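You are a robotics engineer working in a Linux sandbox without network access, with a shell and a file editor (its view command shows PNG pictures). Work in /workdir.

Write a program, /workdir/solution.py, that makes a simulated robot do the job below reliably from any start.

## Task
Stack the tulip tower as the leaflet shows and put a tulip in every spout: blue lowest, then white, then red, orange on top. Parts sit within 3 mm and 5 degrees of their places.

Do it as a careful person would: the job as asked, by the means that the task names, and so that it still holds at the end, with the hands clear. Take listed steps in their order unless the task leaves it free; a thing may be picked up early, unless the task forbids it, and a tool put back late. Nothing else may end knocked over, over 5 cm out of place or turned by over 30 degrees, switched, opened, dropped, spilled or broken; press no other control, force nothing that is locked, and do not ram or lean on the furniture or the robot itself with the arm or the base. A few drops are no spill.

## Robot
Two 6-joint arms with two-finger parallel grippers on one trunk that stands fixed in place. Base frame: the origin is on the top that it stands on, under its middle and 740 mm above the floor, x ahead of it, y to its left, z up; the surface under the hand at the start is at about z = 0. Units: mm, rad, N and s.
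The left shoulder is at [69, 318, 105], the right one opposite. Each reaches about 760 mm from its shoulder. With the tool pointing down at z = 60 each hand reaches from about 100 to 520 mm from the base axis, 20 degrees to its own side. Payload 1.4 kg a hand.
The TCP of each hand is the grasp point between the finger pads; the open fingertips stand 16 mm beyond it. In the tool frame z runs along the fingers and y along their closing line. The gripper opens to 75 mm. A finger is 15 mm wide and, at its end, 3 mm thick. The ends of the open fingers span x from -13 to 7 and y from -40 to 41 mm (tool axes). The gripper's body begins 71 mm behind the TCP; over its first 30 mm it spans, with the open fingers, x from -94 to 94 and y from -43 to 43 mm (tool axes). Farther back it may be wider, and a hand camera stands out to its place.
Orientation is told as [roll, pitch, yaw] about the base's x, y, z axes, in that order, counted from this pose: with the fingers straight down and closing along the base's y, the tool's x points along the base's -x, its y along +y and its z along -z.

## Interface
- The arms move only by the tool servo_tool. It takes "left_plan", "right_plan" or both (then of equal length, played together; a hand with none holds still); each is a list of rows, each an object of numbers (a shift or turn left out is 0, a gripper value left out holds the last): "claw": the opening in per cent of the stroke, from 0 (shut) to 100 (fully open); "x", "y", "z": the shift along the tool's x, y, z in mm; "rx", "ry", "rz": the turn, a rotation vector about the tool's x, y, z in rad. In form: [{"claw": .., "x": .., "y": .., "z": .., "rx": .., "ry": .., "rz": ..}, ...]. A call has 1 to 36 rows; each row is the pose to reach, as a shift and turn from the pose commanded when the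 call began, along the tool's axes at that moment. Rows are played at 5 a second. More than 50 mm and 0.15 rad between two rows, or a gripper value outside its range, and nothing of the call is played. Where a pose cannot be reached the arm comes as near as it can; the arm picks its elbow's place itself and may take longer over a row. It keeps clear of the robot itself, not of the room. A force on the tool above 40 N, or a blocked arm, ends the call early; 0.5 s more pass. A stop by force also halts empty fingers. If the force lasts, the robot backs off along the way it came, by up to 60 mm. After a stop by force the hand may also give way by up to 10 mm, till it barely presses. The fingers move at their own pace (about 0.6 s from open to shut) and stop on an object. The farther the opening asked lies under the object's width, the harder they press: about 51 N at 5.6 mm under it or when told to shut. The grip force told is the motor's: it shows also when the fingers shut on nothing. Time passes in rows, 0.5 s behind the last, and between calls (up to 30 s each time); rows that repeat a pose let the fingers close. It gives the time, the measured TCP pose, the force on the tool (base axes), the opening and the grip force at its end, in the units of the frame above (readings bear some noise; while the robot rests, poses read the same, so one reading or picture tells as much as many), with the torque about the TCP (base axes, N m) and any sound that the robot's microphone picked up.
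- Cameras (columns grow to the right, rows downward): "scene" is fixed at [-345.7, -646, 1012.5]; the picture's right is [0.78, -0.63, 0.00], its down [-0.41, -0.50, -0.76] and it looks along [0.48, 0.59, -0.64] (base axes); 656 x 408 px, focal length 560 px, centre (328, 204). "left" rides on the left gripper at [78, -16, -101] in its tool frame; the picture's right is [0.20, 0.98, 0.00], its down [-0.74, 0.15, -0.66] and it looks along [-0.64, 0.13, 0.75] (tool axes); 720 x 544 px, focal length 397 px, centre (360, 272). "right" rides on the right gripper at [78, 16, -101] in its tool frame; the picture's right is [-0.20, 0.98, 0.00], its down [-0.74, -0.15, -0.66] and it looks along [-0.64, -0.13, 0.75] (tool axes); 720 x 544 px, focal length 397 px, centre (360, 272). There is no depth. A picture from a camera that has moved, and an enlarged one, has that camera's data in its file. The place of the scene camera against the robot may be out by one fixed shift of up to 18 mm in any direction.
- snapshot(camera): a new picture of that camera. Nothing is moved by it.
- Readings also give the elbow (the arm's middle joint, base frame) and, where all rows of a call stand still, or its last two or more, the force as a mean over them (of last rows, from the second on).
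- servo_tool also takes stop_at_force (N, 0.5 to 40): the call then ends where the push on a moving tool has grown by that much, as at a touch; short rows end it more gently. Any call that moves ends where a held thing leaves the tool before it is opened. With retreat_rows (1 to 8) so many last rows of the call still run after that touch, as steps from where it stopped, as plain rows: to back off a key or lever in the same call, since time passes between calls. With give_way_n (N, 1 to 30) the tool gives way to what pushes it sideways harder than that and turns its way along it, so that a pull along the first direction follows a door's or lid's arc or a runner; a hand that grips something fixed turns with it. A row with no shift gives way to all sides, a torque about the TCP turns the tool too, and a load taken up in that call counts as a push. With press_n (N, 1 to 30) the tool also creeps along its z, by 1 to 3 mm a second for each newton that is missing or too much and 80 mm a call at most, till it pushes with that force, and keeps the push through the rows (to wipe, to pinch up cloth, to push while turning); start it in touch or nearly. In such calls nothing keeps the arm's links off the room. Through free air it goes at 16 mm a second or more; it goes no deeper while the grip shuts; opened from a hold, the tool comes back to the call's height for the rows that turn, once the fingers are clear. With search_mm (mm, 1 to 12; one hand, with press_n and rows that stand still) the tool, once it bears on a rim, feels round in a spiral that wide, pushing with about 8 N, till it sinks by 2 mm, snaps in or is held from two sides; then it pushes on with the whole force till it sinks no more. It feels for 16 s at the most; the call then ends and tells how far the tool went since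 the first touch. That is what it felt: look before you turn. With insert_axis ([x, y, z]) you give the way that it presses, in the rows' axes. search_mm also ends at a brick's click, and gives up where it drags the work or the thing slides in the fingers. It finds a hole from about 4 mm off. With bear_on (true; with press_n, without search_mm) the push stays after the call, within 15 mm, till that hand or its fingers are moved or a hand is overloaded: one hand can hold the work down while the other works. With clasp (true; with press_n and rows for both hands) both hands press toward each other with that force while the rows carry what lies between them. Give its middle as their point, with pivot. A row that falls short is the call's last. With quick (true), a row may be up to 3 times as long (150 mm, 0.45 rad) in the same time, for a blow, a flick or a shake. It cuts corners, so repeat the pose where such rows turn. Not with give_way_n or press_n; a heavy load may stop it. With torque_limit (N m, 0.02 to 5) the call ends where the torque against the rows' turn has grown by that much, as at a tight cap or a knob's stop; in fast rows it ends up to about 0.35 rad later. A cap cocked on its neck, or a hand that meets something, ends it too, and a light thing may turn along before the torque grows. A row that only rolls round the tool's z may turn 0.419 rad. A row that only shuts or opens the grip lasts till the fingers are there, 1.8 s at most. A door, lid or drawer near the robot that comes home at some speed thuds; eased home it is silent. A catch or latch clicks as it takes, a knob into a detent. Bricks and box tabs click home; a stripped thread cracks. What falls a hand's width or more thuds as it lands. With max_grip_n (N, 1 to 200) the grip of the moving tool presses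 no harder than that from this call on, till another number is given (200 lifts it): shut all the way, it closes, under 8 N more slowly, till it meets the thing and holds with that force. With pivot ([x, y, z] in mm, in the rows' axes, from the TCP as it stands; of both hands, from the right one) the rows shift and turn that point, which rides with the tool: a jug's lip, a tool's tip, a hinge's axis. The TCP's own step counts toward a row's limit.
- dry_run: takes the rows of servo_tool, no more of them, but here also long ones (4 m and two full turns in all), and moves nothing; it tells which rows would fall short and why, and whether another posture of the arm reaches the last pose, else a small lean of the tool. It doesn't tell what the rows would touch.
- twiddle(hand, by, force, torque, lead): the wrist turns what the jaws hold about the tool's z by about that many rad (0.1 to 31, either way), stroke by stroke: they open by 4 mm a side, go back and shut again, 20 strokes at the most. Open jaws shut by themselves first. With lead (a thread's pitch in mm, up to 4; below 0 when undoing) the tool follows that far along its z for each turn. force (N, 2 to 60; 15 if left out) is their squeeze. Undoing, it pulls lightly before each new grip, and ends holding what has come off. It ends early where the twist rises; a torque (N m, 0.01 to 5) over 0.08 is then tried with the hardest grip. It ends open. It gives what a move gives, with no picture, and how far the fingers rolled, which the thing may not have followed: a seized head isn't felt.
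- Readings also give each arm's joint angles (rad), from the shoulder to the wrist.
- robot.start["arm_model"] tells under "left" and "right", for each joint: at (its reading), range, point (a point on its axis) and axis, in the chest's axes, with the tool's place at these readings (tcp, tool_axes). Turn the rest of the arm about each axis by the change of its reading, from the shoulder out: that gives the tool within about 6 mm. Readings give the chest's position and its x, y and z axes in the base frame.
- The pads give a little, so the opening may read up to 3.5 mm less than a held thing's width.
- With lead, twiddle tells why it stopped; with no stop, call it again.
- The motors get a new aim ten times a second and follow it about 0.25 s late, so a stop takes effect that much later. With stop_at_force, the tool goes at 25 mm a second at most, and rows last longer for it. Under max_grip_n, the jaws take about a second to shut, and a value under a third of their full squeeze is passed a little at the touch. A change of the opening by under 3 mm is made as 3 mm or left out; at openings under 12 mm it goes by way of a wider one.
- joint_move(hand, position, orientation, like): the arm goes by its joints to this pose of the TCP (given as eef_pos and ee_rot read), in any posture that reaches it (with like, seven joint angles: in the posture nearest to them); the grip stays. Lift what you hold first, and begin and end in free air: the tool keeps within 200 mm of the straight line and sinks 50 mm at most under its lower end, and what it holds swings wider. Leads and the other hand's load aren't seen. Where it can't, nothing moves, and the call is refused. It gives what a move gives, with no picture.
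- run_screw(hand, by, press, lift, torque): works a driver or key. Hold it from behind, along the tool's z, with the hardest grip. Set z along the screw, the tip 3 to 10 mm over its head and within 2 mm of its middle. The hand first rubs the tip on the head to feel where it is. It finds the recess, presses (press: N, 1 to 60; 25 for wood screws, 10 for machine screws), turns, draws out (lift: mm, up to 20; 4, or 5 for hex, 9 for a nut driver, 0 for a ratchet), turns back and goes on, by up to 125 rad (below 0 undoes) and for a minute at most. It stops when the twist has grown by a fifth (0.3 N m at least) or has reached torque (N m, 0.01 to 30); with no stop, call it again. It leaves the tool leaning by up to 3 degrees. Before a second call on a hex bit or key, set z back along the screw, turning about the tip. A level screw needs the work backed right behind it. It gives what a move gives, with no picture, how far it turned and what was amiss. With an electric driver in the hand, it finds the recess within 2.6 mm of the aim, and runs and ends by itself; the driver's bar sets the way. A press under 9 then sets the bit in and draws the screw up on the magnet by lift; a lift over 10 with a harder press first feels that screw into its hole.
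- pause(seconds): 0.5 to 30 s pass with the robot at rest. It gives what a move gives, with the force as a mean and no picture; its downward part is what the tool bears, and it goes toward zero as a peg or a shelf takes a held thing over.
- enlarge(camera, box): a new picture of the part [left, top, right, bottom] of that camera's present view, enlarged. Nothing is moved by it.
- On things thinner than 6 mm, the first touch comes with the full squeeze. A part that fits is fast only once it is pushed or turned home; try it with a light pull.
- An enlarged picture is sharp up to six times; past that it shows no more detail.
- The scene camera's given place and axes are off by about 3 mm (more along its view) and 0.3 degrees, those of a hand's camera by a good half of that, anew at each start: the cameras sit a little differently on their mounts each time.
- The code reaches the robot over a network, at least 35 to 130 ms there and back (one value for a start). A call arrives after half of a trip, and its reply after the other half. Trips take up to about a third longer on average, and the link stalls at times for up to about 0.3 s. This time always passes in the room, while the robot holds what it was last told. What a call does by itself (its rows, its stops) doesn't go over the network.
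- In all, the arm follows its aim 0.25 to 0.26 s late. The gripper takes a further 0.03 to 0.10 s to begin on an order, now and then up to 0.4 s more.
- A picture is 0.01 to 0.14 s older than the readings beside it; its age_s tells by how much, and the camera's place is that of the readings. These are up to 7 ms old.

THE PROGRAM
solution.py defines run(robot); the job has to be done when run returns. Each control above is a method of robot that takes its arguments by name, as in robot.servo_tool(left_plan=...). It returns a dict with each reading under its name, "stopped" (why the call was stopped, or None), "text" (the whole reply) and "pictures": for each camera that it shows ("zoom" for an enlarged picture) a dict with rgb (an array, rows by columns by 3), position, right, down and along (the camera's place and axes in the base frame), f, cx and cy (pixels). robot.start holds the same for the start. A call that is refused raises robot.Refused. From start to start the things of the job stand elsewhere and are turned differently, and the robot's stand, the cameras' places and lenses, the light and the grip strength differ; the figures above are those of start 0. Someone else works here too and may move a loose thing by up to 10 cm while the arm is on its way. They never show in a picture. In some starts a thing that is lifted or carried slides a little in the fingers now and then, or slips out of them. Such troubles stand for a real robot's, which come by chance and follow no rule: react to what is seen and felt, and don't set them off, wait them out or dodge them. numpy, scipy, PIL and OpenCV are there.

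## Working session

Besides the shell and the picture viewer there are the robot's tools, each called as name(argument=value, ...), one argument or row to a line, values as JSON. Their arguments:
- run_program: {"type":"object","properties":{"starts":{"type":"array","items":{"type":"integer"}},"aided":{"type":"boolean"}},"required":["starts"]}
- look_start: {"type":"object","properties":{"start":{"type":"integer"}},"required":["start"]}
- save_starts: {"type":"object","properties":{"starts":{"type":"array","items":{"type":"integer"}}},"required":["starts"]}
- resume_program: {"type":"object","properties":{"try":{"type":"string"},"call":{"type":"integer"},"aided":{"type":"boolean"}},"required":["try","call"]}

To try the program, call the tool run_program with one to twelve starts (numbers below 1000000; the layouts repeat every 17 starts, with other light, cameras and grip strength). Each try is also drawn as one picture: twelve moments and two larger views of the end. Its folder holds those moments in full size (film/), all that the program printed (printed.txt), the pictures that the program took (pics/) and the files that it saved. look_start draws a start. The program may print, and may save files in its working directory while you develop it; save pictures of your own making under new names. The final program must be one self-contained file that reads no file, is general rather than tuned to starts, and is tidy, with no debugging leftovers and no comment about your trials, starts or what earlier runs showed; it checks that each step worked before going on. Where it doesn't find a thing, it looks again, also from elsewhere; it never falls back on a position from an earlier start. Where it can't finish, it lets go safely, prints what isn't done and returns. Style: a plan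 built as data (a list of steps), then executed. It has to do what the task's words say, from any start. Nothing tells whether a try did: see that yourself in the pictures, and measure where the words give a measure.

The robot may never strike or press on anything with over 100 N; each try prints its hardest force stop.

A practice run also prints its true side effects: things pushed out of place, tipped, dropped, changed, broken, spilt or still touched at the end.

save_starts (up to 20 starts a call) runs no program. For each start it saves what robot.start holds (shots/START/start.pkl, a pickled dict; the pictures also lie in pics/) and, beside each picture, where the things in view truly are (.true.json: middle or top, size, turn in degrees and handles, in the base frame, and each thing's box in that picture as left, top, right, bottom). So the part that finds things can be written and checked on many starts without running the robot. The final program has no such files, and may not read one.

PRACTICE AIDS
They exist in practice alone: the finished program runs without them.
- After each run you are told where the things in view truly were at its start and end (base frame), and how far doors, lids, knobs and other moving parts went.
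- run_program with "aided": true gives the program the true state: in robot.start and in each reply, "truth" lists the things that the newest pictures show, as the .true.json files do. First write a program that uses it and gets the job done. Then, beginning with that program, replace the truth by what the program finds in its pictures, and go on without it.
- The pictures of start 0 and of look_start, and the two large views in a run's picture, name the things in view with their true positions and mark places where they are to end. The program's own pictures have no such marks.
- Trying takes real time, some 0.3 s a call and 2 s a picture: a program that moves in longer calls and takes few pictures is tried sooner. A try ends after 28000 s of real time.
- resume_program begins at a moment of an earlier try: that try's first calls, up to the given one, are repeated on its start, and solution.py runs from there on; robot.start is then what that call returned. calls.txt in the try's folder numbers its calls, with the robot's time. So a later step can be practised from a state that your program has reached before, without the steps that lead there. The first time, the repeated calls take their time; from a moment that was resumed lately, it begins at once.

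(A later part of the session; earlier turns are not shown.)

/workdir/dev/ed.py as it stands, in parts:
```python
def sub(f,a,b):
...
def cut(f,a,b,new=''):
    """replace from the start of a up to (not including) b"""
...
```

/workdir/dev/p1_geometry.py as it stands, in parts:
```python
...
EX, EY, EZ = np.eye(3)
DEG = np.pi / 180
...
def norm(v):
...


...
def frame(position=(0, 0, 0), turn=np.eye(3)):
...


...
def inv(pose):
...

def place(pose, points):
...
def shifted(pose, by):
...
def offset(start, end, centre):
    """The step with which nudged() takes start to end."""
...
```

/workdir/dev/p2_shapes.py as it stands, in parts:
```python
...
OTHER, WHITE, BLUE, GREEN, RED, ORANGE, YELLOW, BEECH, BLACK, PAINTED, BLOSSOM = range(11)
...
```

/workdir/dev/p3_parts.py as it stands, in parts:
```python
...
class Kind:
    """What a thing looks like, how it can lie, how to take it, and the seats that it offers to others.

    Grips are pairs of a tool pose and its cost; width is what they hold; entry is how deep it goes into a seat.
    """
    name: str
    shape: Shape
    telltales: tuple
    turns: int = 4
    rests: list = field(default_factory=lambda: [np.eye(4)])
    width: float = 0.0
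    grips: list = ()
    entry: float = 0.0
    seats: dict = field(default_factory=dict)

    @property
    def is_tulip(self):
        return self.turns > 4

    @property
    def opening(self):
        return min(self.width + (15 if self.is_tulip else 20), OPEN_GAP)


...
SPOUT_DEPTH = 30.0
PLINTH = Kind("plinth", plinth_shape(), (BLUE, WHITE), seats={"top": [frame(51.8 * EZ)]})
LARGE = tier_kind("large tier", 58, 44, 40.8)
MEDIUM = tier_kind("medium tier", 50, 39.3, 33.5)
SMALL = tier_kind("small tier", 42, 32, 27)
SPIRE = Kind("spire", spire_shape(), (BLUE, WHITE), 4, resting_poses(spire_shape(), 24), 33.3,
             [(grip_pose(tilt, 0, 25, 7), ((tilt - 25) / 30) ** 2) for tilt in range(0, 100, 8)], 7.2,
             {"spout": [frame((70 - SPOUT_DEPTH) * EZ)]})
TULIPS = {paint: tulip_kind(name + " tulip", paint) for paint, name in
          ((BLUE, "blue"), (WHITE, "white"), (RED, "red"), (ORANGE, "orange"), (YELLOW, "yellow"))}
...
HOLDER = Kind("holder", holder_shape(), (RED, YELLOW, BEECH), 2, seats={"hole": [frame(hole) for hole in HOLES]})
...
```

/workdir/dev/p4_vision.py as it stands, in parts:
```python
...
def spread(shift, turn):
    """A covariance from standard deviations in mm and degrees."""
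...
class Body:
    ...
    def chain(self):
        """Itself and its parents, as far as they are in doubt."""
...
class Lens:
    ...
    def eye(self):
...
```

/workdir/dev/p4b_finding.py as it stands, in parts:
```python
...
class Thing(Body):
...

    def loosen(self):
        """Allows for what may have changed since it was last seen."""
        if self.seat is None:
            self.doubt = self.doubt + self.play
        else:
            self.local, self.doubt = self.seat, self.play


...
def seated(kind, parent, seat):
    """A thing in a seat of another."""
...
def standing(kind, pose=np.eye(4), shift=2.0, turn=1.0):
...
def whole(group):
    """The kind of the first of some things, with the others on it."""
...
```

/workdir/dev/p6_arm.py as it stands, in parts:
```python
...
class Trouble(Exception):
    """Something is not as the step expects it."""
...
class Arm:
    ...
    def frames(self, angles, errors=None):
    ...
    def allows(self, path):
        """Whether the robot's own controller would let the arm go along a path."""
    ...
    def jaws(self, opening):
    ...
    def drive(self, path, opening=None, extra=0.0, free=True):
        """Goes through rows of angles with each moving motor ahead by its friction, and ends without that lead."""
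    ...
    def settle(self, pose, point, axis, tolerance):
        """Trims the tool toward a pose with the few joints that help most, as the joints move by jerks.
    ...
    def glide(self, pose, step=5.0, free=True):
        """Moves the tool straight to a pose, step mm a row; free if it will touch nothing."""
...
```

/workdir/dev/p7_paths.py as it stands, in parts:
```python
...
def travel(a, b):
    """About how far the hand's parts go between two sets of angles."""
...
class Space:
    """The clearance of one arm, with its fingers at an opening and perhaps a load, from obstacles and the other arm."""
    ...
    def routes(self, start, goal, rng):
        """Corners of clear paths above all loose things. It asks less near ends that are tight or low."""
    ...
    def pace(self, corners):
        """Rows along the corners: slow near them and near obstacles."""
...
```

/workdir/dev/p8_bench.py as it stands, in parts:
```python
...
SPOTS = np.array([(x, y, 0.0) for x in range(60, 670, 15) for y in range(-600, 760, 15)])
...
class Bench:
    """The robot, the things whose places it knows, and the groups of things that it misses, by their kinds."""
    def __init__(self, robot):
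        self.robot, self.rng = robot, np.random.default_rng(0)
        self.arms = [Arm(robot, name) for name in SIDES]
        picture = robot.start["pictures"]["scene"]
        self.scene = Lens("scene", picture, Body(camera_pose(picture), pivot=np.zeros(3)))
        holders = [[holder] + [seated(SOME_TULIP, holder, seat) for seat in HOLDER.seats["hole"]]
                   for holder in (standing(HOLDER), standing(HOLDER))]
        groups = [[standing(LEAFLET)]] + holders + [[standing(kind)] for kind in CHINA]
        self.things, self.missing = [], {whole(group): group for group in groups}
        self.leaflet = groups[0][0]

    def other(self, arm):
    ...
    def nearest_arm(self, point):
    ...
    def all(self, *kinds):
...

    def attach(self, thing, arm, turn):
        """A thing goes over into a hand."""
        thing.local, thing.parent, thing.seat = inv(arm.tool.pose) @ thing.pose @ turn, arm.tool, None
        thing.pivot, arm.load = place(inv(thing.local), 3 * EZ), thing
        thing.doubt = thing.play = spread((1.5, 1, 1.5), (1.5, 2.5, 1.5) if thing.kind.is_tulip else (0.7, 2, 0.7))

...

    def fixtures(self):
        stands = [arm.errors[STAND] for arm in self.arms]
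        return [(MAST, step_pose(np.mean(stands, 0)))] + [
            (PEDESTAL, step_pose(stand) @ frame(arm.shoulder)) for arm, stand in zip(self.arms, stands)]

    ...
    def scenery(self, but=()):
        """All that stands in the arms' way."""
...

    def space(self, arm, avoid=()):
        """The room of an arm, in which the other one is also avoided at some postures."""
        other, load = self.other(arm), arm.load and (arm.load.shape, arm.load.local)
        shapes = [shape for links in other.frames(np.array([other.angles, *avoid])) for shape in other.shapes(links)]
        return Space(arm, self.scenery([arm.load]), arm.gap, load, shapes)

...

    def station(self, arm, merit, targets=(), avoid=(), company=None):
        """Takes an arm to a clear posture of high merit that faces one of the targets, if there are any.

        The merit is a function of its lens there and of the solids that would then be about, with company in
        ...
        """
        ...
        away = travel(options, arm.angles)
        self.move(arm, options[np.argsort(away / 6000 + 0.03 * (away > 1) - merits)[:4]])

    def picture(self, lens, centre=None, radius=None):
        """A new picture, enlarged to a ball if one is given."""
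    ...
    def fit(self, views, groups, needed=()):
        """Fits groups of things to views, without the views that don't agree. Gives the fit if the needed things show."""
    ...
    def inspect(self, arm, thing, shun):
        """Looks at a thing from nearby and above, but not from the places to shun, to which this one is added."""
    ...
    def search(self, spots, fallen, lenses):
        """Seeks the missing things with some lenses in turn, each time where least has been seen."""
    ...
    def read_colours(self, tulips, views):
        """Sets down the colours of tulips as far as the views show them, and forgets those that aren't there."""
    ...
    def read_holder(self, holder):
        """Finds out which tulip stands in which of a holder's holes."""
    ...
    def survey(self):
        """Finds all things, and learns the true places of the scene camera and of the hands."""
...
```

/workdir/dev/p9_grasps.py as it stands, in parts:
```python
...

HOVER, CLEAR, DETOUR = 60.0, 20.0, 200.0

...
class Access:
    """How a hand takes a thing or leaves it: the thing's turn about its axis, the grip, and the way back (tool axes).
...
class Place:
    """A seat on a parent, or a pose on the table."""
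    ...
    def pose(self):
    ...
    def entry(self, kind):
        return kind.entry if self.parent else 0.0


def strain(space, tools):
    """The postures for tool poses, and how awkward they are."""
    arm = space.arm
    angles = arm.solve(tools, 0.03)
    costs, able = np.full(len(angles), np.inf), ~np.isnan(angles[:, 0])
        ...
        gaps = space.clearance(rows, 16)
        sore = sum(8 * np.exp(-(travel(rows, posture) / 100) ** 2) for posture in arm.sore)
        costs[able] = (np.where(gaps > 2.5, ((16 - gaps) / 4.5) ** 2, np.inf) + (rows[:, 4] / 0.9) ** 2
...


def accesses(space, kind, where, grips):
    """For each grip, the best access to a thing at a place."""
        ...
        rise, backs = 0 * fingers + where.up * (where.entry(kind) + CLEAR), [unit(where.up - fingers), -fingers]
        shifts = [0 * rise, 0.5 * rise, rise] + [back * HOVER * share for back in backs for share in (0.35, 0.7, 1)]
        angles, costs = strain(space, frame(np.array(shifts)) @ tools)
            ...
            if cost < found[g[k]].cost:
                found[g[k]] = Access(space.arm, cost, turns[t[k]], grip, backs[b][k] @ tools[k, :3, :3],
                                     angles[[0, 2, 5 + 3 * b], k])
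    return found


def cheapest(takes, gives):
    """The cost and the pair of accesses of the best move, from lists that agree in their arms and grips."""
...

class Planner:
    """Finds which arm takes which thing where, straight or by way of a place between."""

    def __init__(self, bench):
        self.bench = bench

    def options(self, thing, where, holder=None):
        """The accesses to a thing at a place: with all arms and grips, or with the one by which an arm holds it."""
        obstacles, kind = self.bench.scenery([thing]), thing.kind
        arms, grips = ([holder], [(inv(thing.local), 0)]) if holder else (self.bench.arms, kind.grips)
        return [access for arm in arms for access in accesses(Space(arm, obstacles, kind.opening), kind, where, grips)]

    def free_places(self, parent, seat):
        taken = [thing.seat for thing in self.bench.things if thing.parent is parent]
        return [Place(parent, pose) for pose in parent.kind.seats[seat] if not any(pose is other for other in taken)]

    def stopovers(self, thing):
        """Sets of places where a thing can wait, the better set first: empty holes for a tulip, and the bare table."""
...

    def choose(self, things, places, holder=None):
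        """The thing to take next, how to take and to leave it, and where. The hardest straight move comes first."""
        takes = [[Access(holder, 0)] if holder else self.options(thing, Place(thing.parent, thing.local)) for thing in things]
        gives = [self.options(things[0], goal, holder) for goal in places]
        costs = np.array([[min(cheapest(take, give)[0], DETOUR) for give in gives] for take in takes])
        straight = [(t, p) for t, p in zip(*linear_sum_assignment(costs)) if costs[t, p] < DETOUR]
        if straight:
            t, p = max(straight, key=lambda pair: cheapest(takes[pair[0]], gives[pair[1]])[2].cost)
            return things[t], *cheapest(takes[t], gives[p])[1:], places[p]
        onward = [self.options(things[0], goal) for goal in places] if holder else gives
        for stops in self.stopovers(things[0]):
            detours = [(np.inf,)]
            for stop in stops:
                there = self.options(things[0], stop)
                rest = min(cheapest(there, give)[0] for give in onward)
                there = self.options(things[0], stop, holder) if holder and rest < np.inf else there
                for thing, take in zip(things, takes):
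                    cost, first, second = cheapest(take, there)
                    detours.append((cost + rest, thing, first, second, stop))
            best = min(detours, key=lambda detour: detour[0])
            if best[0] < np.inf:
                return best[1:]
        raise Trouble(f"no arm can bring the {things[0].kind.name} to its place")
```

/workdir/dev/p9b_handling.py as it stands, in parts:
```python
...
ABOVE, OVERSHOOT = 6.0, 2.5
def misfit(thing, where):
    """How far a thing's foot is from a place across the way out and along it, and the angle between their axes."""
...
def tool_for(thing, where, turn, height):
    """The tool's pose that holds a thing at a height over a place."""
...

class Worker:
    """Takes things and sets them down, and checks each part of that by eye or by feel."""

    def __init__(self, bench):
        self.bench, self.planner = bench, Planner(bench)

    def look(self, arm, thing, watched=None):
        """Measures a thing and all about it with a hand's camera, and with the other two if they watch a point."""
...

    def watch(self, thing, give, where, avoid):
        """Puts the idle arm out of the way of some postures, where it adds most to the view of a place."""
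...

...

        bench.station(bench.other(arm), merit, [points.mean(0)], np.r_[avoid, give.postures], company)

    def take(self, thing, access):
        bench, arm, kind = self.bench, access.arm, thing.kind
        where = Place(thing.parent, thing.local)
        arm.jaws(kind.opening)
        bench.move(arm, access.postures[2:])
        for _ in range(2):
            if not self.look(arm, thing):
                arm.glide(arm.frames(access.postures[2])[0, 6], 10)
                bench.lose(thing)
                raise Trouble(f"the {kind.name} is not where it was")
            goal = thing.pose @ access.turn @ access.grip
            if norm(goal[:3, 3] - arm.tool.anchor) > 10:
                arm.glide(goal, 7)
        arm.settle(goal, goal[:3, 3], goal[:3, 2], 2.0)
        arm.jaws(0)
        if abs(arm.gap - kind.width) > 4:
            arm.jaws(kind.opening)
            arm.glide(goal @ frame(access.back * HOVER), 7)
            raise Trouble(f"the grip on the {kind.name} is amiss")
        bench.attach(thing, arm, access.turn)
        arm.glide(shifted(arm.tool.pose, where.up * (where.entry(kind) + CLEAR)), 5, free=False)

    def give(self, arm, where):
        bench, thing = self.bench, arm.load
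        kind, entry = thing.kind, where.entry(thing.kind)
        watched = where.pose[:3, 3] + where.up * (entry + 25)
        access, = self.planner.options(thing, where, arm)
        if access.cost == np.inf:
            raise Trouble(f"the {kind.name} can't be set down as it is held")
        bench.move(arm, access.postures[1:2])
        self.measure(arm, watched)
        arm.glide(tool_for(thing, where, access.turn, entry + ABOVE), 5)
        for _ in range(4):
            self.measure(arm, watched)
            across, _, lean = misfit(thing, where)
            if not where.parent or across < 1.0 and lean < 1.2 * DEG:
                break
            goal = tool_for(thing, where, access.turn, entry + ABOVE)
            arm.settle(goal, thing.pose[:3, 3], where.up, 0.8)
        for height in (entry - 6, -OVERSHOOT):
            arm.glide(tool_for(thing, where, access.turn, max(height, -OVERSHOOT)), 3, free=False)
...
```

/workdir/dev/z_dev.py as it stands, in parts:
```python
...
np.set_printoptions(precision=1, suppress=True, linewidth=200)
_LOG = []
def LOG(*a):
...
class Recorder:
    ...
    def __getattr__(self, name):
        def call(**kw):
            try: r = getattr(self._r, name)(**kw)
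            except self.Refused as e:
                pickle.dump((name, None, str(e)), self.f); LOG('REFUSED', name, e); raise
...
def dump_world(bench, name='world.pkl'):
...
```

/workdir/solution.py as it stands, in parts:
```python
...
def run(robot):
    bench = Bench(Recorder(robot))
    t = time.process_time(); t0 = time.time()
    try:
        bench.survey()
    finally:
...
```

```bash
cd /workdir/dev && export OMP_NUM_THREADS=1 OPENBLAS_NUM_THREADS=1 && python - <<'E'
from ed import *
sub('p3_parts.py','seats={"top": [frame(51.8 * EZ)]}','seats={"top": [frame(51.2 * EZ)]}')
f='p8_bench.py'
cut(f,'    def attach(self','    def fixtures(self','''    def attach(self, thing, arm):
        """A thing goes over into a hand."""
        thing.local, thing.parent, thing.seat = inv(arm.tool.pose) @ thing.pose, arm.tool, None
        thing.pivot, arm.load = place(inv(thing.local), 3 * EZ), thing
        thing.doubt = thing.play = spread((1.5, 1, 1.5), (1.5, 2.5, 1.5) if thing.kind.is_tulip else (0.7, 2, 0.7))

    def forget(self, thing):
        """Takes a thing out of its hand, and with all on it out of what is known or missed."""
        group = self.group(thing)
        self.things = [other for other in self.things if other not in group]
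        self.missing = {kind: others for kind, others in self.missing.items() if thing not in others}
        for arm in self.arms:
            arm.load = None if arm.load is thing else arm.load
        return group

    def put(self, thing, where):
        """Notes that a thing is about at a place; that it sits well there remains to be seen."""
        self.things += self.forget(thing)
        thing.become(seated(thing.kind, where.parent, where.seat) if where.parent else standing(thing.kind, where.seat, 4, 5))
        if where.parent:
            thing.seat, thing.doubt = None, spread(2, 3)

    def lose(self, thing, places=()):
        """Notes that a thing is missing, with all that sits on it, and at which places it might be."""
        self.clues.append((thing, thing.centre, places))
        group = self.forget(thing)
        thing.become(standing(thing.kind))
        self.missing[whole(group)] = group

''')
sub(f,"        self.leaflet = groups[0][0]\n","        self.leaflet, self.clues = groups[0][0], []\n")
cut(f,'    def space(self, arm','    def station(self','''    def space(self, arm, avoid=(), alone=False):
        """The room of an arm, in which the other one is also avoided at some postures, or not at all."""
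        other, load = self.other(arm), arm.load and (arm.load.shape, arm.load.local)
        shapes = [shape for links in other.frames(np.array([other.angles, *avoid])) for shape in other.shapes(links)]
        return Space(arm, self.scenery([arm.load]), arm.gap, load, [] if alone else shapes)

    def move(self, arm, goals, insist=True):
        """Takes an arm to the first of some postures to which there is a clear way; the other may have to make way."""
        space = self.space(arm)
        for goal in goals:
            if travel(goal, arm.angles) < 1:
                return
            for corners in space.routes(arm.angles, goal, self.rng):
                path = space.pace(corners)
                if arm.allows(path):
                    return arm.drive(path)
        if not insist:
            raise Trouble(f"no clear way for the {arm.name} arm")
        space, other = self.space(arm, alone=True), self.other(arm)
        corners = next((corners for goal in goals for corners in space.routes(arm.angles, goal, self.rng)), goals)
        way = np.concatenate([np.linspace(*pair, 5) for pair in zip(corners, np.roll(corners, -1, 0))])
        self.station(other, lambda lens, _: other.side * lens.eye[1] / 3000, avoid=way, insist=False)
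        self.move(arm, goals, False)

''')
sub(f,"def station(self, arm, merit, targets=(), avoid=(), company=None):","def station(self, arm, merit, targets=(), avoid=(), company=None, insist=True):")
sub(f,"- merits)[:4]])","- merits)[:4]], insist)")
sub('p4b_finding.py','''    def loosen(self):''','''    def become(self, other):
        vars(self).update(vars(other))

    def loosen(self):''')

f='p9_grasps.py'
sub(f,"HOVER, CLEAR, DETOUR = 60.0, 20.0, 200.0","CLEAR, DETOUR = 20.0, 200.0")
sub(f,'''        return kind.entry if self.parent else 0.0
''','''        return kind.entry if self.parent else 0.0

    @property
    def hover(self):
        """How far the empty hand stands back from it."""
        return 55.0 if self.parent else 80.0
''')
sub(f,"[back * HOVER * share for","[back * where.hover * share for")
sub(f,"backs[b][k] @ tools[k, :3, :3],\n                                     angles","where.hover * backs[b][k] @ tools[k, :3, :3],\n                                     angles")
sub(f,'''sore = sum(8 * np.exp(-(travel(rows, posture) / 100) ** 2) for posture in arm.sore)''','''sore = 8 * sum(np.exp(-(travel(rows, posture) / 100) ** 2) for posture in arm.sore) ** 3''')
cut(f,'class Planner:','    def free_places','''class Planner:
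    """Finds which arm takes which thing where, straight or by way of a place between.

    It may plan for a later time, when some things will be at foreseen poses.
    """

    def __init__(self, bench, foreseen=()):
        self.bench, self.foreseen = bench, dict(foreseen)

    def options(self, thing, where=None, holder=None):
        """The accesses to a thing at its place or another: with all arms and grips, or as an arm now holds it."""
        kind, where = thing.kind, where or Place(thing.parent, thing.local)
        obstacles = self.bench.scenery([thing, *self.foreseen]) + [(other.shape, pose) for other, pose in self.foreseen.items()]
        arms, grips = ([holder], [(inv(thing.local), 0)]) if holder else (self.bench.arms, kind.grips)
        return [access for arm in arms for access in accesses(Space(arm, obstacles, kind.opening), kind, where, grips)]

''')
cut(f,'    def choose(self',None,'''    def choose(self, things, places, holder=None):
        """The thing to take next, how to take and to leave it, and where. The hardest straight move comes first."""
        takes = [[Access(holder, 0)] if holder else self.options(thing) for thing in things]
        gives = [self.options(things[0], goal, holder) for goal in places]
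        costs = np.array([[min(cheapest(take, give)[0], DETOUR) for give in gives] for take in takes])
        straight = [(t, p) for t, p in zip(*linear_sum_assignment(costs)) if costs[t, p] < DETOUR]
        if not straight:
            return self.detour(things, places, self, holder)
        t, p = max(straight, key=lambda pair: cheapest(takes[pair[0]], gives[pair[1]])[2].cost)
        return things[t], *cheapest(takes[t], gives[p])[1:], places[p]

    def detour(self, things, places, later, holder=None):
        """The same for a move to a stopover, from which a later planner can go on to one of the places."""
        takes = [[Access(holder, 0)] if holder else self.options(thing) for thing in things]
        onward = [later.options(things[0], goal) for goal in places]
        for stops in self.stopovers(things[0]):
            detours = [(np.inf,)]
            for stop in stops:
                there = later.options(things[0], stop)
                rest = min(cheapest(there, give)[0] for give in onward)
                if rest < np.inf:
                    there = self.options(things[0], stop, holder)
                    for thing, take in zip(things, takes):
                        cost, first, second = cheapest(take, there)
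                        detours.append((cost + rest, thing, first, second, stop))
            best = min(detours, key=lambda detour: detour[0])
            if best[0] < np.inf:
                return best[1:]
        raise Trouble(f"no arm can bring the {things[0].kind.name} to its place")
''')

f='p9b_handling.py'
cut(f,'    def look(self','    def watch(self','''    def look(self, arm, needed, watched=None):
        """Measures things and all about them with a hand's camera, and with the other two if they watch a point.

        Gives the views if the needed things show in them.
        """
        bench = self.bench
        views = [bench.picture(arm.lens)]
        if watched is not None:
            views += [bench.picture(lens, watched, 95) for lens in (bench.other(arm).lens, bench.scene)]
        rest = [thing for thing in bench.things if thing not in (arm.load, bench.leaflet)]
        return bench.fit(views, [rest] + [[arm.load]] * bool(arm.load), needed) and views

''')
cut(f,'    def take(self',None,'''    def take(self, thing, access):
        bench, arm, kind = self.bench, access.arm, thing.kind
        where = Place(thing.parent, thing.local if thing.seat is None else thing.seat)
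        arm.jaws(kind.opening)
        bench.move(arm, access.postures[2:])
        colour = self.sight(arm, thing, where)
        if kind.is_tulip:
            bench.read_colours([thing], colour)
            if thing.kind is not kind or thing not in bench.things:
                raise Trouble(f"what was taken for a {kind.name} is none")
        start = arm.tool.pose
        with backing_off(arm, lambda: start, kind.opening):
            arm.glide(thing.pose @ access.turn @ access.grip, 7)
            self.sight(arm, thing, where)
            goal = thing.pose @ access.turn @ access.grip
            arm.settle(goal, goal[:3, 3], goal[:3, 2], 2.0)
            arm.jaws(0)
            if abs(arm.gap - kind.width) > 4:
                raise Trouble(f"the grip on the {kind.name} is amiss")
        thing.local = thing.local @ access.turn
        bench.attach(thing, arm)
        self.source, lifted = where, shifted(arm.tool.pose, where.up * (where.entry(kind) + CLEAR))
        with backing_off(arm, lambda: lifted):
            arm.glide(lifted, 5, free=False)

    def sight(self, arm, thing, where):
        """The views of a thing that is to be taken; if it doesn't show, it or what it stands on is missing."""
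        views = self.look(arm, [thing])
        if not views:
            root = thing.chain()[-1]
            gone = thing if root is thing or self.look(arm, [root]) else root
            self.bench.lose(gone, [where] * (gone is not root))
            raise Trouble(f"the {gone.kind.name} is not where it was")
        return views

    def give(self, arm, where):
        bench, thing = self.bench, arm.load
        kind, entry = thing.kind, where.entry(thing.kind)
        self.target = where
        for _ in range(3):
            access, = self.planner.options(thing, where, arm)
            if access.cost == np.inf:
                raise Trouble(f"the {kind.name} can't be set down as it is held")
            bench.move(arm, access.postures[1:2])
            self.watch(thing, access, where)
            self.measure(arm, where)
            if norm(offset(inv(access.grip), thing.local, np.zeros(3)) * (1, 1, 1, 60, 60, 60)) < 5:
                break

        def raised():
            return shifted(arm.tool.pose, where.up * (entry + CLEAR - misfit(thing, where)[1]))

        with backing_off(arm, raised):
            self.insert(arm, where, access.turn)
        arm.jaws(kind.opening)
        bench.put(thing, where)
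        away = arm.tool.pose @ frame(access.back)
        with backing_off(arm, lambda: away):
            arm.glide(away, 7)
        self.confirm(arm, thing, where)

    def measure(self, arm, where):
        """How the held thing lies to a place."""
        thing = arm.load
        if not self.look(arm, [thing] + [where.parent] * bool(where.parent), where.mouth(thing.kind)):
            if where.parent and not self.look(arm, [where.parent], where.mouth(thing.kind)):
                self.bench.lose(where.parent.chain()[-1])
                raise Trouble(f"the {where.parent.kind.name} is not where it was")
            raise Trouble(f"the {thing.kind.name} doesn't show in the hand")
        LOG('   misfit', np.round(misfit(thing, where) * np.array([1, 1, 1 / DEG]), 1))
        return misfit(thing, where)

    def insert(self, arm, where, turn):
        """Lines the held thing up over a place and pushes it home."""
        thing = arm.load
        entry = where.entry(thing.kind)
        arm.glide(tool_for(thing, where, turn, entry + ABOVE), 5)
        for _ in range(4 if where.parent else 0):
            across, _, lean = self.measure(arm, where)
            if across > 1.0 or lean > 1.5 * DEG:
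                arm.settle(tool_for(thing, where, turn, entry + ABOVE), thing.pose[:3, 3], where.up, 0.8)
            if across < 2.0 and lean < 2.5 * DEG:
                break
        if entry > 12:
            arm.glide(tool_for(thing, where, turn, entry - 12), 3, free=False)
            LOG('   stage', np.round(misfit(thing, where) * np.array([1, 1, 1 / DEG]), 1))
            if misfit(thing, where)[1] > entry - 5:
                raise Trouble(f"the {thing.kind.name} met the rim")
        for push in (OVERSHOOT, 2 * OVERSHOOT):
            arm.glide(tool_for(thing, where, turn, -push), 3, free=False)
            across, height, _ = self.measure(arm, where)
            if height < (1.8 if where.parent else 3) and (across < 3.5 or not where.parent):
                return
        raise Trouble(f"the {thing.kind.name} doesn't go home")

    def confirm(self, arm, thing, where):
        """Checks that a thing is at a place, and that it sits well if that is a seat."""
        if not self.look(arm, [thing], where.mouth(thing.kind)):
            self.bench.lose(thing)
            raise Trouble(f"the {thing.kind.name} is not where it was left")
        across, height, lean = misfit(thing, where)
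        LOG('   after', np.round(misfit(thing, where) * np.array([1, 1, 1 / DEG]), 1))
        if where.parent:
            if across > (3.5 if thing.kind.is_tulip else 2.5) or abs(height) > 2.2 or lean > 4.5 * DEG:
                raise Trouble(f"the {thing.kind.name} sits askew")
            thing.seat = where.seat

    def notice_slips(self):
        for arm in self.bench.arms:
            if arm.load and arm.gap < 2:
                near = [where for where in (self.source, self.target) if where and where.parent
                        and norm(where.mouth(arm.load.kind) - arm.load.pose[:3, 3]) < 70]
                print(f"The {arm.load.kind.name} has slipped from the hand.")
                self.bench.lose(arm.load, near)

    def find_missing(self):
        """Seeks what is missing: in the seats where it might be, on the table near its last place, and everywhere."""
        bench = self.bench
        lenses = [bench.scene] + [arm.lens for arm in bench.arms]
        while bench.clues:
            thing, point, places = bench.clues.pop()
            for where in places:
                if thing not in bench.things:
                    bench.put(thing, where)
                    with contextlib.suppress(Trouble):
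                        bench.inspect(bench.nearest_arm(point), thing, [])
                        self.confirm(bench.nearest_arm(point), thing, where)
                    bench.clues = [clue for clue in bench.clues if clue[0] is not thing]
            if thing not in bench.things:
                bench.search(SPOTS[norm(SPOTS - point * (1, 1, 0)) < 170], True, lenses)
        bench.search(SPOTS, True, lenses * 2)
''')
sub(f,"    def watch(self, thing, give, where, avoid):","    def watch(self, thing, give, where, avoid=()):")
sub(f,"np.r_[avoid, give.postures]","[*avoid, *give.postures]")
sub(f,"self.bench, self.planner = bench, Planner(bench)\n","self.bench, self.planner = bench, Planner(bench)\n        self.source = self.target = None\n")
sub(f,'''class Worker:''','''@contextlib.contextmanager
def backing_off(arm, refuge, opening=None):
    """After trouble in a tight place the tool goes straight to the pose that refuge gives."""
    try:
        yield
    except Trouble:
        with contextlib.suppress(Trouble):
            arm.jaws(opening or arm.gap)
            arm.glide(refuge(), 5, free=False)
        raise


class Worker:''')
sub('p9_grasps.py','''    @property
    def hover(self):''','''    def mouth(self, kind):
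        """The point to watch while a thing goes in."""
        return self.pose[:3, 3] + self.up * (self.entry(kind) + 25)

    @property
    def hover(self):''')
E
cat > p9c_plan.py <<'E'


# ---------------------------------------------------------------- the plan

@dataclass
class Step:
    """Fill all seats of one sort on a base with things of a kind."""
    kind: Kind
    base: Kind
    seat: str

    def __str__(self):
        return f"{self.kind.name} in every {self.seat} of the {self.base.name}"


STACKING = [Step(LARGE, PLINTH, "top"),
            Step(MEDIUM, LARGE, "top"),
            Step(SMALL, MEDIUM, "top"),
            Step(SPIRE, SMALL, "top")]
PLAN = STACKING + [Step(TULIPS[BLUE], LARGE, "spout"),
                   Step(TULIPS[WHITE], MEDIUM, "spout"),
                   Step(TULIPS[RED], SMALL, "spout"),
                   Step(TULIPS[ORANGE], SPIRE, "spout")]
PATIENCE, CRAMPED = 8, 9.0


class Job(Worker):
    """Carries out the steps of the plan, and takes up again what goes wrong."""

    def placed(self, step):
        return [thing for thing in self.bench.all(step.kind)
                if thing.seat is not None and thing.parent.kind is step.base]

    def done(self, step):
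        return len(self.placed(step)) == len(step.base.seats[step.seat])

    def making_room(self):
        """The move that takes a part out of the way early if the growing tower would bar it, or None."""
        plinth, seat, foreseen = self.bench.all(PLINTH)[0], np.eye(4), {}
        for step in STACKING:
            seat = seat @ step.base.seats[step.seat][0]
            for thing in self.bench.all(step.kind):
                if not self.done(step):
                    later = Planner(self.bench, foreseen)
                    now, then = (min(access.cost for access in planner.options(thing)) for planner in (self.planner, later))
                    if then > max(CRAMPED, now + 3):
                        with contextlib.suppress(Trouble):
                            return self.planner.detour([thing], [Place(plinth, seat)], later)
                    foreseen[thing] = plinth.pose @ seat

    def next_move(self, step):
        bench = self.bench
        if not bench.all(step.base) or not bench.all(PLINTH):
            raise Trouble("the tower is missing")
        base = bench.all(step.base)[0]
        places = self.planner.free_places(base, step.seat)
        for arm in bench.arms:
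            if arm.load and arm.load.kind is step.kind:
                return self.planner.choose([arm.load], places, arm)
            if arm.load:
                return self.planner.shelve(arm)
        things = [thing for thing in bench.all(step.kind) if thing not in self.placed(step)]
        if not things:
            for holder in bench.all(HOLDER) * step.kind.is_tulip:
                bench.read_holder(holder)
            raise Trouble(f"a {step.kind.name} is missing")
        return self.making_room() or self.planner.choose([thing for thing in things if thing.parent is base] or things, places)

    def carry(self, thing, take, give, where):
        arm = give.arm
        LOG('ITEM', thing.kind.name, arm.name, round(np.degrees(np.arctan2(give.grip[0,2],-give.grip[2,2]))), '%.0f+%.0f' % (take.cost, give.cost), where.parent and where.parent.kind.name, 'call', self.bench.robot.n, 'cpu %.0f real %.0f' % (time.process_time(), time.time() - T0))
        try:
            if not arm.load:
                self.watch(thing, give, where, take.postures)
                self.take(thing, take)
            self.give(arm, where)
        except Trouble:
            self.notice_slips()
            if thing in self.bench.things:
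                arm.sore.append((give if arm.load or take.postures is None else take).postures[0])
            raise

    def fulfil(self, step):
        troubles = 0
        while not self.done(step) and troubles < PATIENCE:
            try:
                self.notice_slips()
                self.find_missing()
                self.carry(*self.next_move(step))
                for arm in self.bench.arms:
                    arm.sore.clear()
            except Trouble as trouble:
                print(f"Trying again, as {trouble}.")
                LOG('TROUBLE', self.bench.robot.n, trouble)
                troubles += 1
E
python - <<'E'
from ed import *
sub('p9_grasps.py','''    def detour(self''','''    def shelve(self, holder):
        """The same for setting down what an arm holds at any stopover."""
        for stops in self.stopovers(holder.load):
            moves = [(holder.load, Access(holder, 0), *self.options(holder.load, stop, holder), stop) for stop in stops]
            if any(move[2].cost < np.inf for move in moves):
                return min(moves, key=lambda move: move[2].cost)
        raise Trouble(f"there is no place to set down the {holder.load.kind.name}")

    def detour(self''')
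sub('z_dev.py','''            try: r = getattr(self._r, name)(**kw)
''','''            t0 = time.time()
            try: r = getattr(self._r, name)(**kw); e = TIMES.setdefault(name + ':' + kw.get('camera', ''), [0, 0]); e[0] += 1; e[1] += time.time() - t0
''')
sub('z_dev.py','_LOG = []','TIMES, T0 = {}, time.time()')
E
cat > x5.py <<'E'


def run(robot):
    bench = Bench(Recorder(robot))
    try:
        try:
            bench.survey()
        finally:
            dump_world(bench)
        job = Job(bench)
        for step in PLAN:
            job.fulfil(step)
            if not job.done(step):
                print('NOT DONE', step)
                break
    finally:
        dump_world(bench, 'end.pkl')
        LOG({k: (n, round(t / n, 2)) for k, (n, t) in TIMES.items()})
E
./mk.sh z_dev.py x5.py
```

```text
2069 /workdir/solution.py
```

run_program(
  starts=[6,1,8,22],
)

```text
start 6: the program ran to its end; ended at 208 s after 134 calls; force stops 0; side effects: none; picture: runs/019_start6/film.png
truly, at the start (base frame, mm): large tower tier middle [172.0, 170.0, 29.0], turned -77.0 degrees; medium tower tier middle [445.0, 408.0, 29.0], turned -77.0 degrees; small tower tier middle [386.0, 622.0, 29.0], turned -52.0 degrees; tower spire middle [219.0, 18.0, 35.0], turned -69.0 degrees; blue wooden tulip middle [161.0, 449.0, 66.0], turned -76.0 degrees; blue wooden tulip middle [426.0, -148.0, 66.0], turned -88.0 degrees; blue wooden tulip middle [262.0, 426.0, 66.0], turned -76.0 degrees; blue wooden tulip middle [382.0, -196.0, 66.0], turned -88.0 degrees; white wooden tulip middle [217.0, 415.0, 66.0], turned -76.0 degrees; white wooden tulip middle [334.0, -152.0, 66.0], turned -88.0 degrees; white wooden tulip middle [295.0, 482.0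, 66.0], turned -76.0 degrees; white wooden tulip middle [474.0, -192.0, 66.0], turned -88.0 degrees; red wooden tulip middle [251.0, 471.0, 66.0], turned -76.0 degrees; red wooden tulip middle [331.0, -198.0, 66.0], turned -88.0 degrees; red wooden tulip middle [306.0, 437.0, 66.0], turned -76.0 degrees; red wooden tulip middle [380.0, -150.0, 66.0], turned -88.0 degrees
truly, at the end (base frame, mm): large tower tier middle [339.0, 149.0, 80.0], turned -90.0 degrees; medium tower tier middle [445.0, 408.0, 29.0], turned -77.0 degrees; small tower tier middle [386.0, 622.0, 29.0], turned -52.0 degrees; blue wooden tulip middle [161.0, 449.0, 66.0], turned -76.0 degrees; blue wooden tulip middle [262.0, 426.0, 66.0], turned -76.0 degrees; blue wooden tulip middle [382.0, -196.0, 66.0], turned -88.0 degrees; white wooden tulip middle [217.0, 415.0, 66.0], turned -76.0 degrees; white wooden tulip middle [334.0, -152.0, 66.0], turned -88.0 degrees; white wooden tulip middle [295.0, 482.0, 66.0], turned -76.0 degrees; red wooden tulip middle [251.0, 471.0, 66.0], turned -76.0 degrees; red wooden tulip middle [331.0, -198.0, 66.0], turned -88.0 degrees; red wooden tulip middle [306.0, 437.0, 66.0], turned -76.0 degrees; red wooden tulip middle [380.0, -150.0, 66.0], turned -88.0 degrees; tulip tower plinth middle [340.0, 150.0, 30.0], turned -90.0 degrees; yellow wooden tulip middle [206.0, 460.0, 66.0], turned -76.0 degrees; tulip tower leaflet middle [644.0, 20.0, 133.0], turned -92.0 degrees
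The large tier has slipped from the hand.
Trying again, as the right arm stopped: stopped in row 8 (right hand): the held thing left the tool; the commanded pose is now the measured one.
Trying again, as a large tier is missing.
Trying again, as a large tier is missing.
Trying again, as a large tier is missing.
Trying again, as a large tier is missing.
Trying again, as a large tier is missing.
Trying again, as a large tier is missing.
Trying again, as a large tier is missing.
NOT DONE large tier in every top of the plinth

start 1: the program ran to its end; ended at 199 s after 122 calls; force stops 0; side effects: none; picture: runs/019_start1/film.png
truly, at the start (base frame, mm): large tower tier middle [121.0, -124.0, 29.0], turned -125.0 degrees; medium tower tier middle [445.0, 128.0, 29.0], turned -6.0 degrees; small tower tier middle [199.0, 64.0, 29.0], turned -160.0 degrees; tower spire middle [474.0, -99.0, 35.0], turned 150.0 degrees; blue wooden tulip middle [325.0, 295.0, 66.0], turned -61.0 degrees; blue wooden tulip middle [264.0, -393.0, 66.0], turned -118.0 degrees; blue wooden tulip middle [428.0, 300.0, 66.0], turned -61.0 degrees; blue wooden tulip middle [202.0, -413.0, 66.0], turned -118.0 degrees; white wooden tulip middle [387.0, 278.0, 66.0], turned -61.0 degrees; white wooden tulip middle [182.0, -351.0, 66.0], turned -118.0 degrees; white wooden tulip middle [445.0, 363.0, 66.0], turned -61.0 degrees; white wooden tulip middle [283.0, -455.0, 66.0], turned -118.0 degrees; red wooden tulip middle [405.0, 340.0, 66.0], turned -61.0 degrees; red wooden tulip middle [157.0, -389.0, 66.0], turned -118.0 degrees; red wooden tulip middle [468.0, 323.0, 66.0], turned -61.0 degrees; red wooden tulip middle [223.0, -372.0, 66.0], turned -118.0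 degrees
truly, at the end (base frame, mm): large tower tier middle [340.0, -50.0, 80.0], turned -180.0 degrees; medium tower tier middle [445.0, 128.0, 29.0], turned -6.0 degrees; small tower tier middle [199.0, 64.0, 29.0], turned -160.0 degrees; tower spire middle [474.0, -99.0, 35.0], turned 150.0 degrees; blue wooden tulip middle [325.0, 295.0, 66.0], turned -61.0 degrees; blue wooden tulip middle [264.0, -393.0, 66.0], turned -118.0 degrees; blue wooden tulip middle [428.0, 300.0, 66.0], turned -61.0 degrees; blue wooden tulip middle [202.0, -413.0, 66.0], turned -118.0 degrees; white wooden tulip middle [387.0, 278.0, 66.0], turned -61.0 degrees; white wooden tulip middle [182.0, -351.0, 66.0], turned -118.0 degrees; white wooden tulip middle [445.0, 363.0, 66.0], turned -61.0 degrees; red wooden tulip middle [405.0, 340.0, 66.0], turned -61.0 degrees; red wooden tulip middle [157.0, -389.0, 66.0], turned -118.0 degrees; red wooden tulip middle [468.0, 323.0, 66.0], turned -61.0 degrees; red wooden tulip middle [223.0, -372.0, 66.0], turned -118.0 degrees; tulip tower plinth middle [340.0, -50.0, 30.0], turned -90.0 degrees
Trying again, as the large tier is not where it was.
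Trying again, as the large tier doesn't go home.
Trying again, as a large tier is missing.
Trying again, as a large tier is missing.
Trying again, as a large tier is missing.
Trying again, as a large tier is missing.
Trying again, as a large tier is missing.
Trying again, as a large tier is missing.
NOT DONE large tier in every top of the plinth

start 8: the program ran to its end; ended at 155 s after 110 calls; force stops 0; side effects: none; picture: runs/019_start8/film.png
truly, at the start (base frame, mm): large tower tier middle [414.0, 108.0, 29.0], turned 171.0 degrees; medium tower tier middle [441.0, 420.0, 29.0], turned -82.0 degrees; small tower tier middle [198.0, 298.0, 29.0], turned 164.0 degrees; tower spire middle [172.0, 197.0, 35.0], turned -1.0 degrees; blue wooden tulip middle [175.0, 540.0, 66.0], turned -109.0 degrees; blue wooden tulip middle [256.0, 45.0, 66.0], turned -79.0 degrees; blue wooden tulip middle [247.0, 467.0, 66.0], turned -109.0 degrees; blue wooden tulip middle [220.0, -9.0, 66.0], turned -79.0 degrees; white wooden tulip middle [203.0, 482.0, 66.0], turned -109.0 degrees; white wooden tulip middle [165.0, 27.0, 66.0], turned -79.0 degrees; white wooden tulip middle [305.0, 496.0, 66.0], turned -109.0 degrees; white wooden tulip middle [310.0, 9.0, 66.0], turned -79.0 degrees; red wooden tulip middle [262.0, 510.0, 66.0], turned -109.0 degrees; red wooden tulip middle [170.0, -19.0, 66.0], turned -79.0 degrees; red wooden tulip middle [291.0, 452.0, 66.0], turned -109.0 degrees; red wooden tulip middle [211.0, 36.0, 66.0], turned -79.0 degrees
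truly, at the end (base frame, mm): large tower tier middle [340.0, 249.0, 80.0], turned 180.0 degrees; medium tower tier middle [441.0, 420.0, 29.0], turned -82.0 degrees; small tower tier middle [198.0, 298.0, 29.0], turned 164.0 degrees; tower spire middle [172.0, 197.0, 35.0], turned -1.0 degrees; blue wooden tulip middle [175.0, 540.0, 66.0], turned -109.0 degrees; blue wooden tulip middle [256.0, 45.0, 66.0], turned -79.0 degrees; blue wooden tulip middle [247.0, 467.0, 66.0], turned -109.0 degrees; blue wooden tulip middle [220.0, -9.0, 66.0], turned -79.0 degrees; white wooden tulip middle [203.0, 482.0, 66.0], turned -109.0 degrees; white wooden tulip middle [165.0, 27.0, 66.0], turned -79.0 degrees; white wooden tulip middle [305.0, 496.0, 66.0], turned -109.0 degrees; white wooden tulip middle [310.0, 9.0, 66.0], turned -79.0 degrees; red wooden tulip middle [262.0, 510.0, 66.0], turned -109.0 degrees; red wooden tulip middle [170.0, -19.0, 66.0], turned -79.0 degrees; red wooden tulip middle [291.0, 452.0, 66.0], turned -109.0 degrees; red wooden tulip middle [211.0, 36.0, 66.0], turned -79.0 degrees
Trying again, as a large tier is missing.
Trying again, as a large tier is missing.
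Trying again, as a large tier is missing.
Trying again, as a large tier is missing.
Trying again, as a large tier is missing.
Trying again, as a large tier is missing.
Trying again, as a large tier is missing.
Trying again, as a large tier is missing.
NOT DONE large tier in every top of the plinth

start 22: the program ran to its end; ended at 155 s after 104 calls; force stops 0; side effects: none; picture: runs/019_start22/film.png
truly, at the start (base frame, mm): large tower tier middle [315.0, -26.0, 29.0], turned -138.0 degrees; medium tower tier middle [476.0, 486.0, 29.0], turned -156.0 degrees; small tower tier middle [464.0, 295.0, 29.0], turned -167.0 degrees; tower spire middle [219.0, 138.0, 35.0], turned 41.0 degrees; blue wooden tulip middle [176.0, 444.0, 66.0], turned -75.0 degrees; blue wooden tulip middle [414.0, -163.0, 66.0], turned -80.0 degrees; blue wooden tulip middle [277.0, 424.0, 66.0], turned -75.0 degrees; blue wooden tulip middle [377.0, -216.0, 66.0], turned -80.0 degrees; white wooden tulip middle [232.0, 412.0, 66.0], turned -75.0 degrees; white wooden tulip middle [323.0, -179.0, 66.0], turned -80.0 degrees; white wooden tulip middle [303.0, 479.0, 65.0], turned -75.0 degrees; white wooden tulip middle [467.0, -200.0, 66.0], turned -80.0 degrees; red wooden tulip middle [265.0, 468.0, 66.0], turned -75.0 degrees; red wooden tulip middle [327.0, -225.0, 66.0], turned -80.0 degrees; red wooden tulip middle [321.0, 436.0, 66.0], turned -75.0 degrees; red wooden tulip middle [369.0, -171.0, 66.0], turned -80.0 degrees
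truly, at the end (base frame, mm): large tower tier middle [339.0, 149.0, 80.0], turned -90.0 degrees; medium tower tier middle [476.0, 486.0, 29.0], turned -156.0 degrees; small tower tier middle [464.0, 295.0, 29.0], turned -167.0 degrees; tower spire middle [219.0, 138.0, 35.0], turned 41.0 degrees; blue wooden tulip middle [176.0, 444.0, 66.0], turned -75.0 degrees; blue wooden tulip middle [414.0, -163.0, 66.0], turned -80.0 degrees; blue wooden tulip middle [277.0, 424.0, 66.0], turned -75.0 degrees; blue wooden tulip middle [377.0, -216.0, 66.0], turned -80.0 degrees; white wooden tulip middle [232.0, 412.0, 66.0], turned -75.0 degrees; white wooden tulip middle [323.0, -179.0, 66.0], turned -80.0 degrees; white wooden tulip middle [303.0, 479.0, 65.0], turned -75.0 degrees; white wooden tulip middle [467.0, -200.0, 66.0], turned -80.0 degrees; red wooden tulip middle [265.0, 468.0, 66.0], turned -75.0 degrees; red wooden tulip middle [327.0, -225.0, 66.0], turned -80.0 degrees; red wooden tulip middle [321.0, 436.0, 66.0], turned -75.0 degrees; red wooden tulip middle [369.0, -171.0, 66.0], turned -80.0 degrees
Trying again, as no clear way for the left arm.
Trying again, as a large tier is missing.
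Trying again, as a large tier is missing.
Trying again, as a large tier is missing.
Trying again, as a large tier is missing.
Trying again, as a large tier is missing.
Trying again, as a large tier is missing.
Trying again, as a large tier is missing.
NOT DONE large tier in every top of the plinth
```

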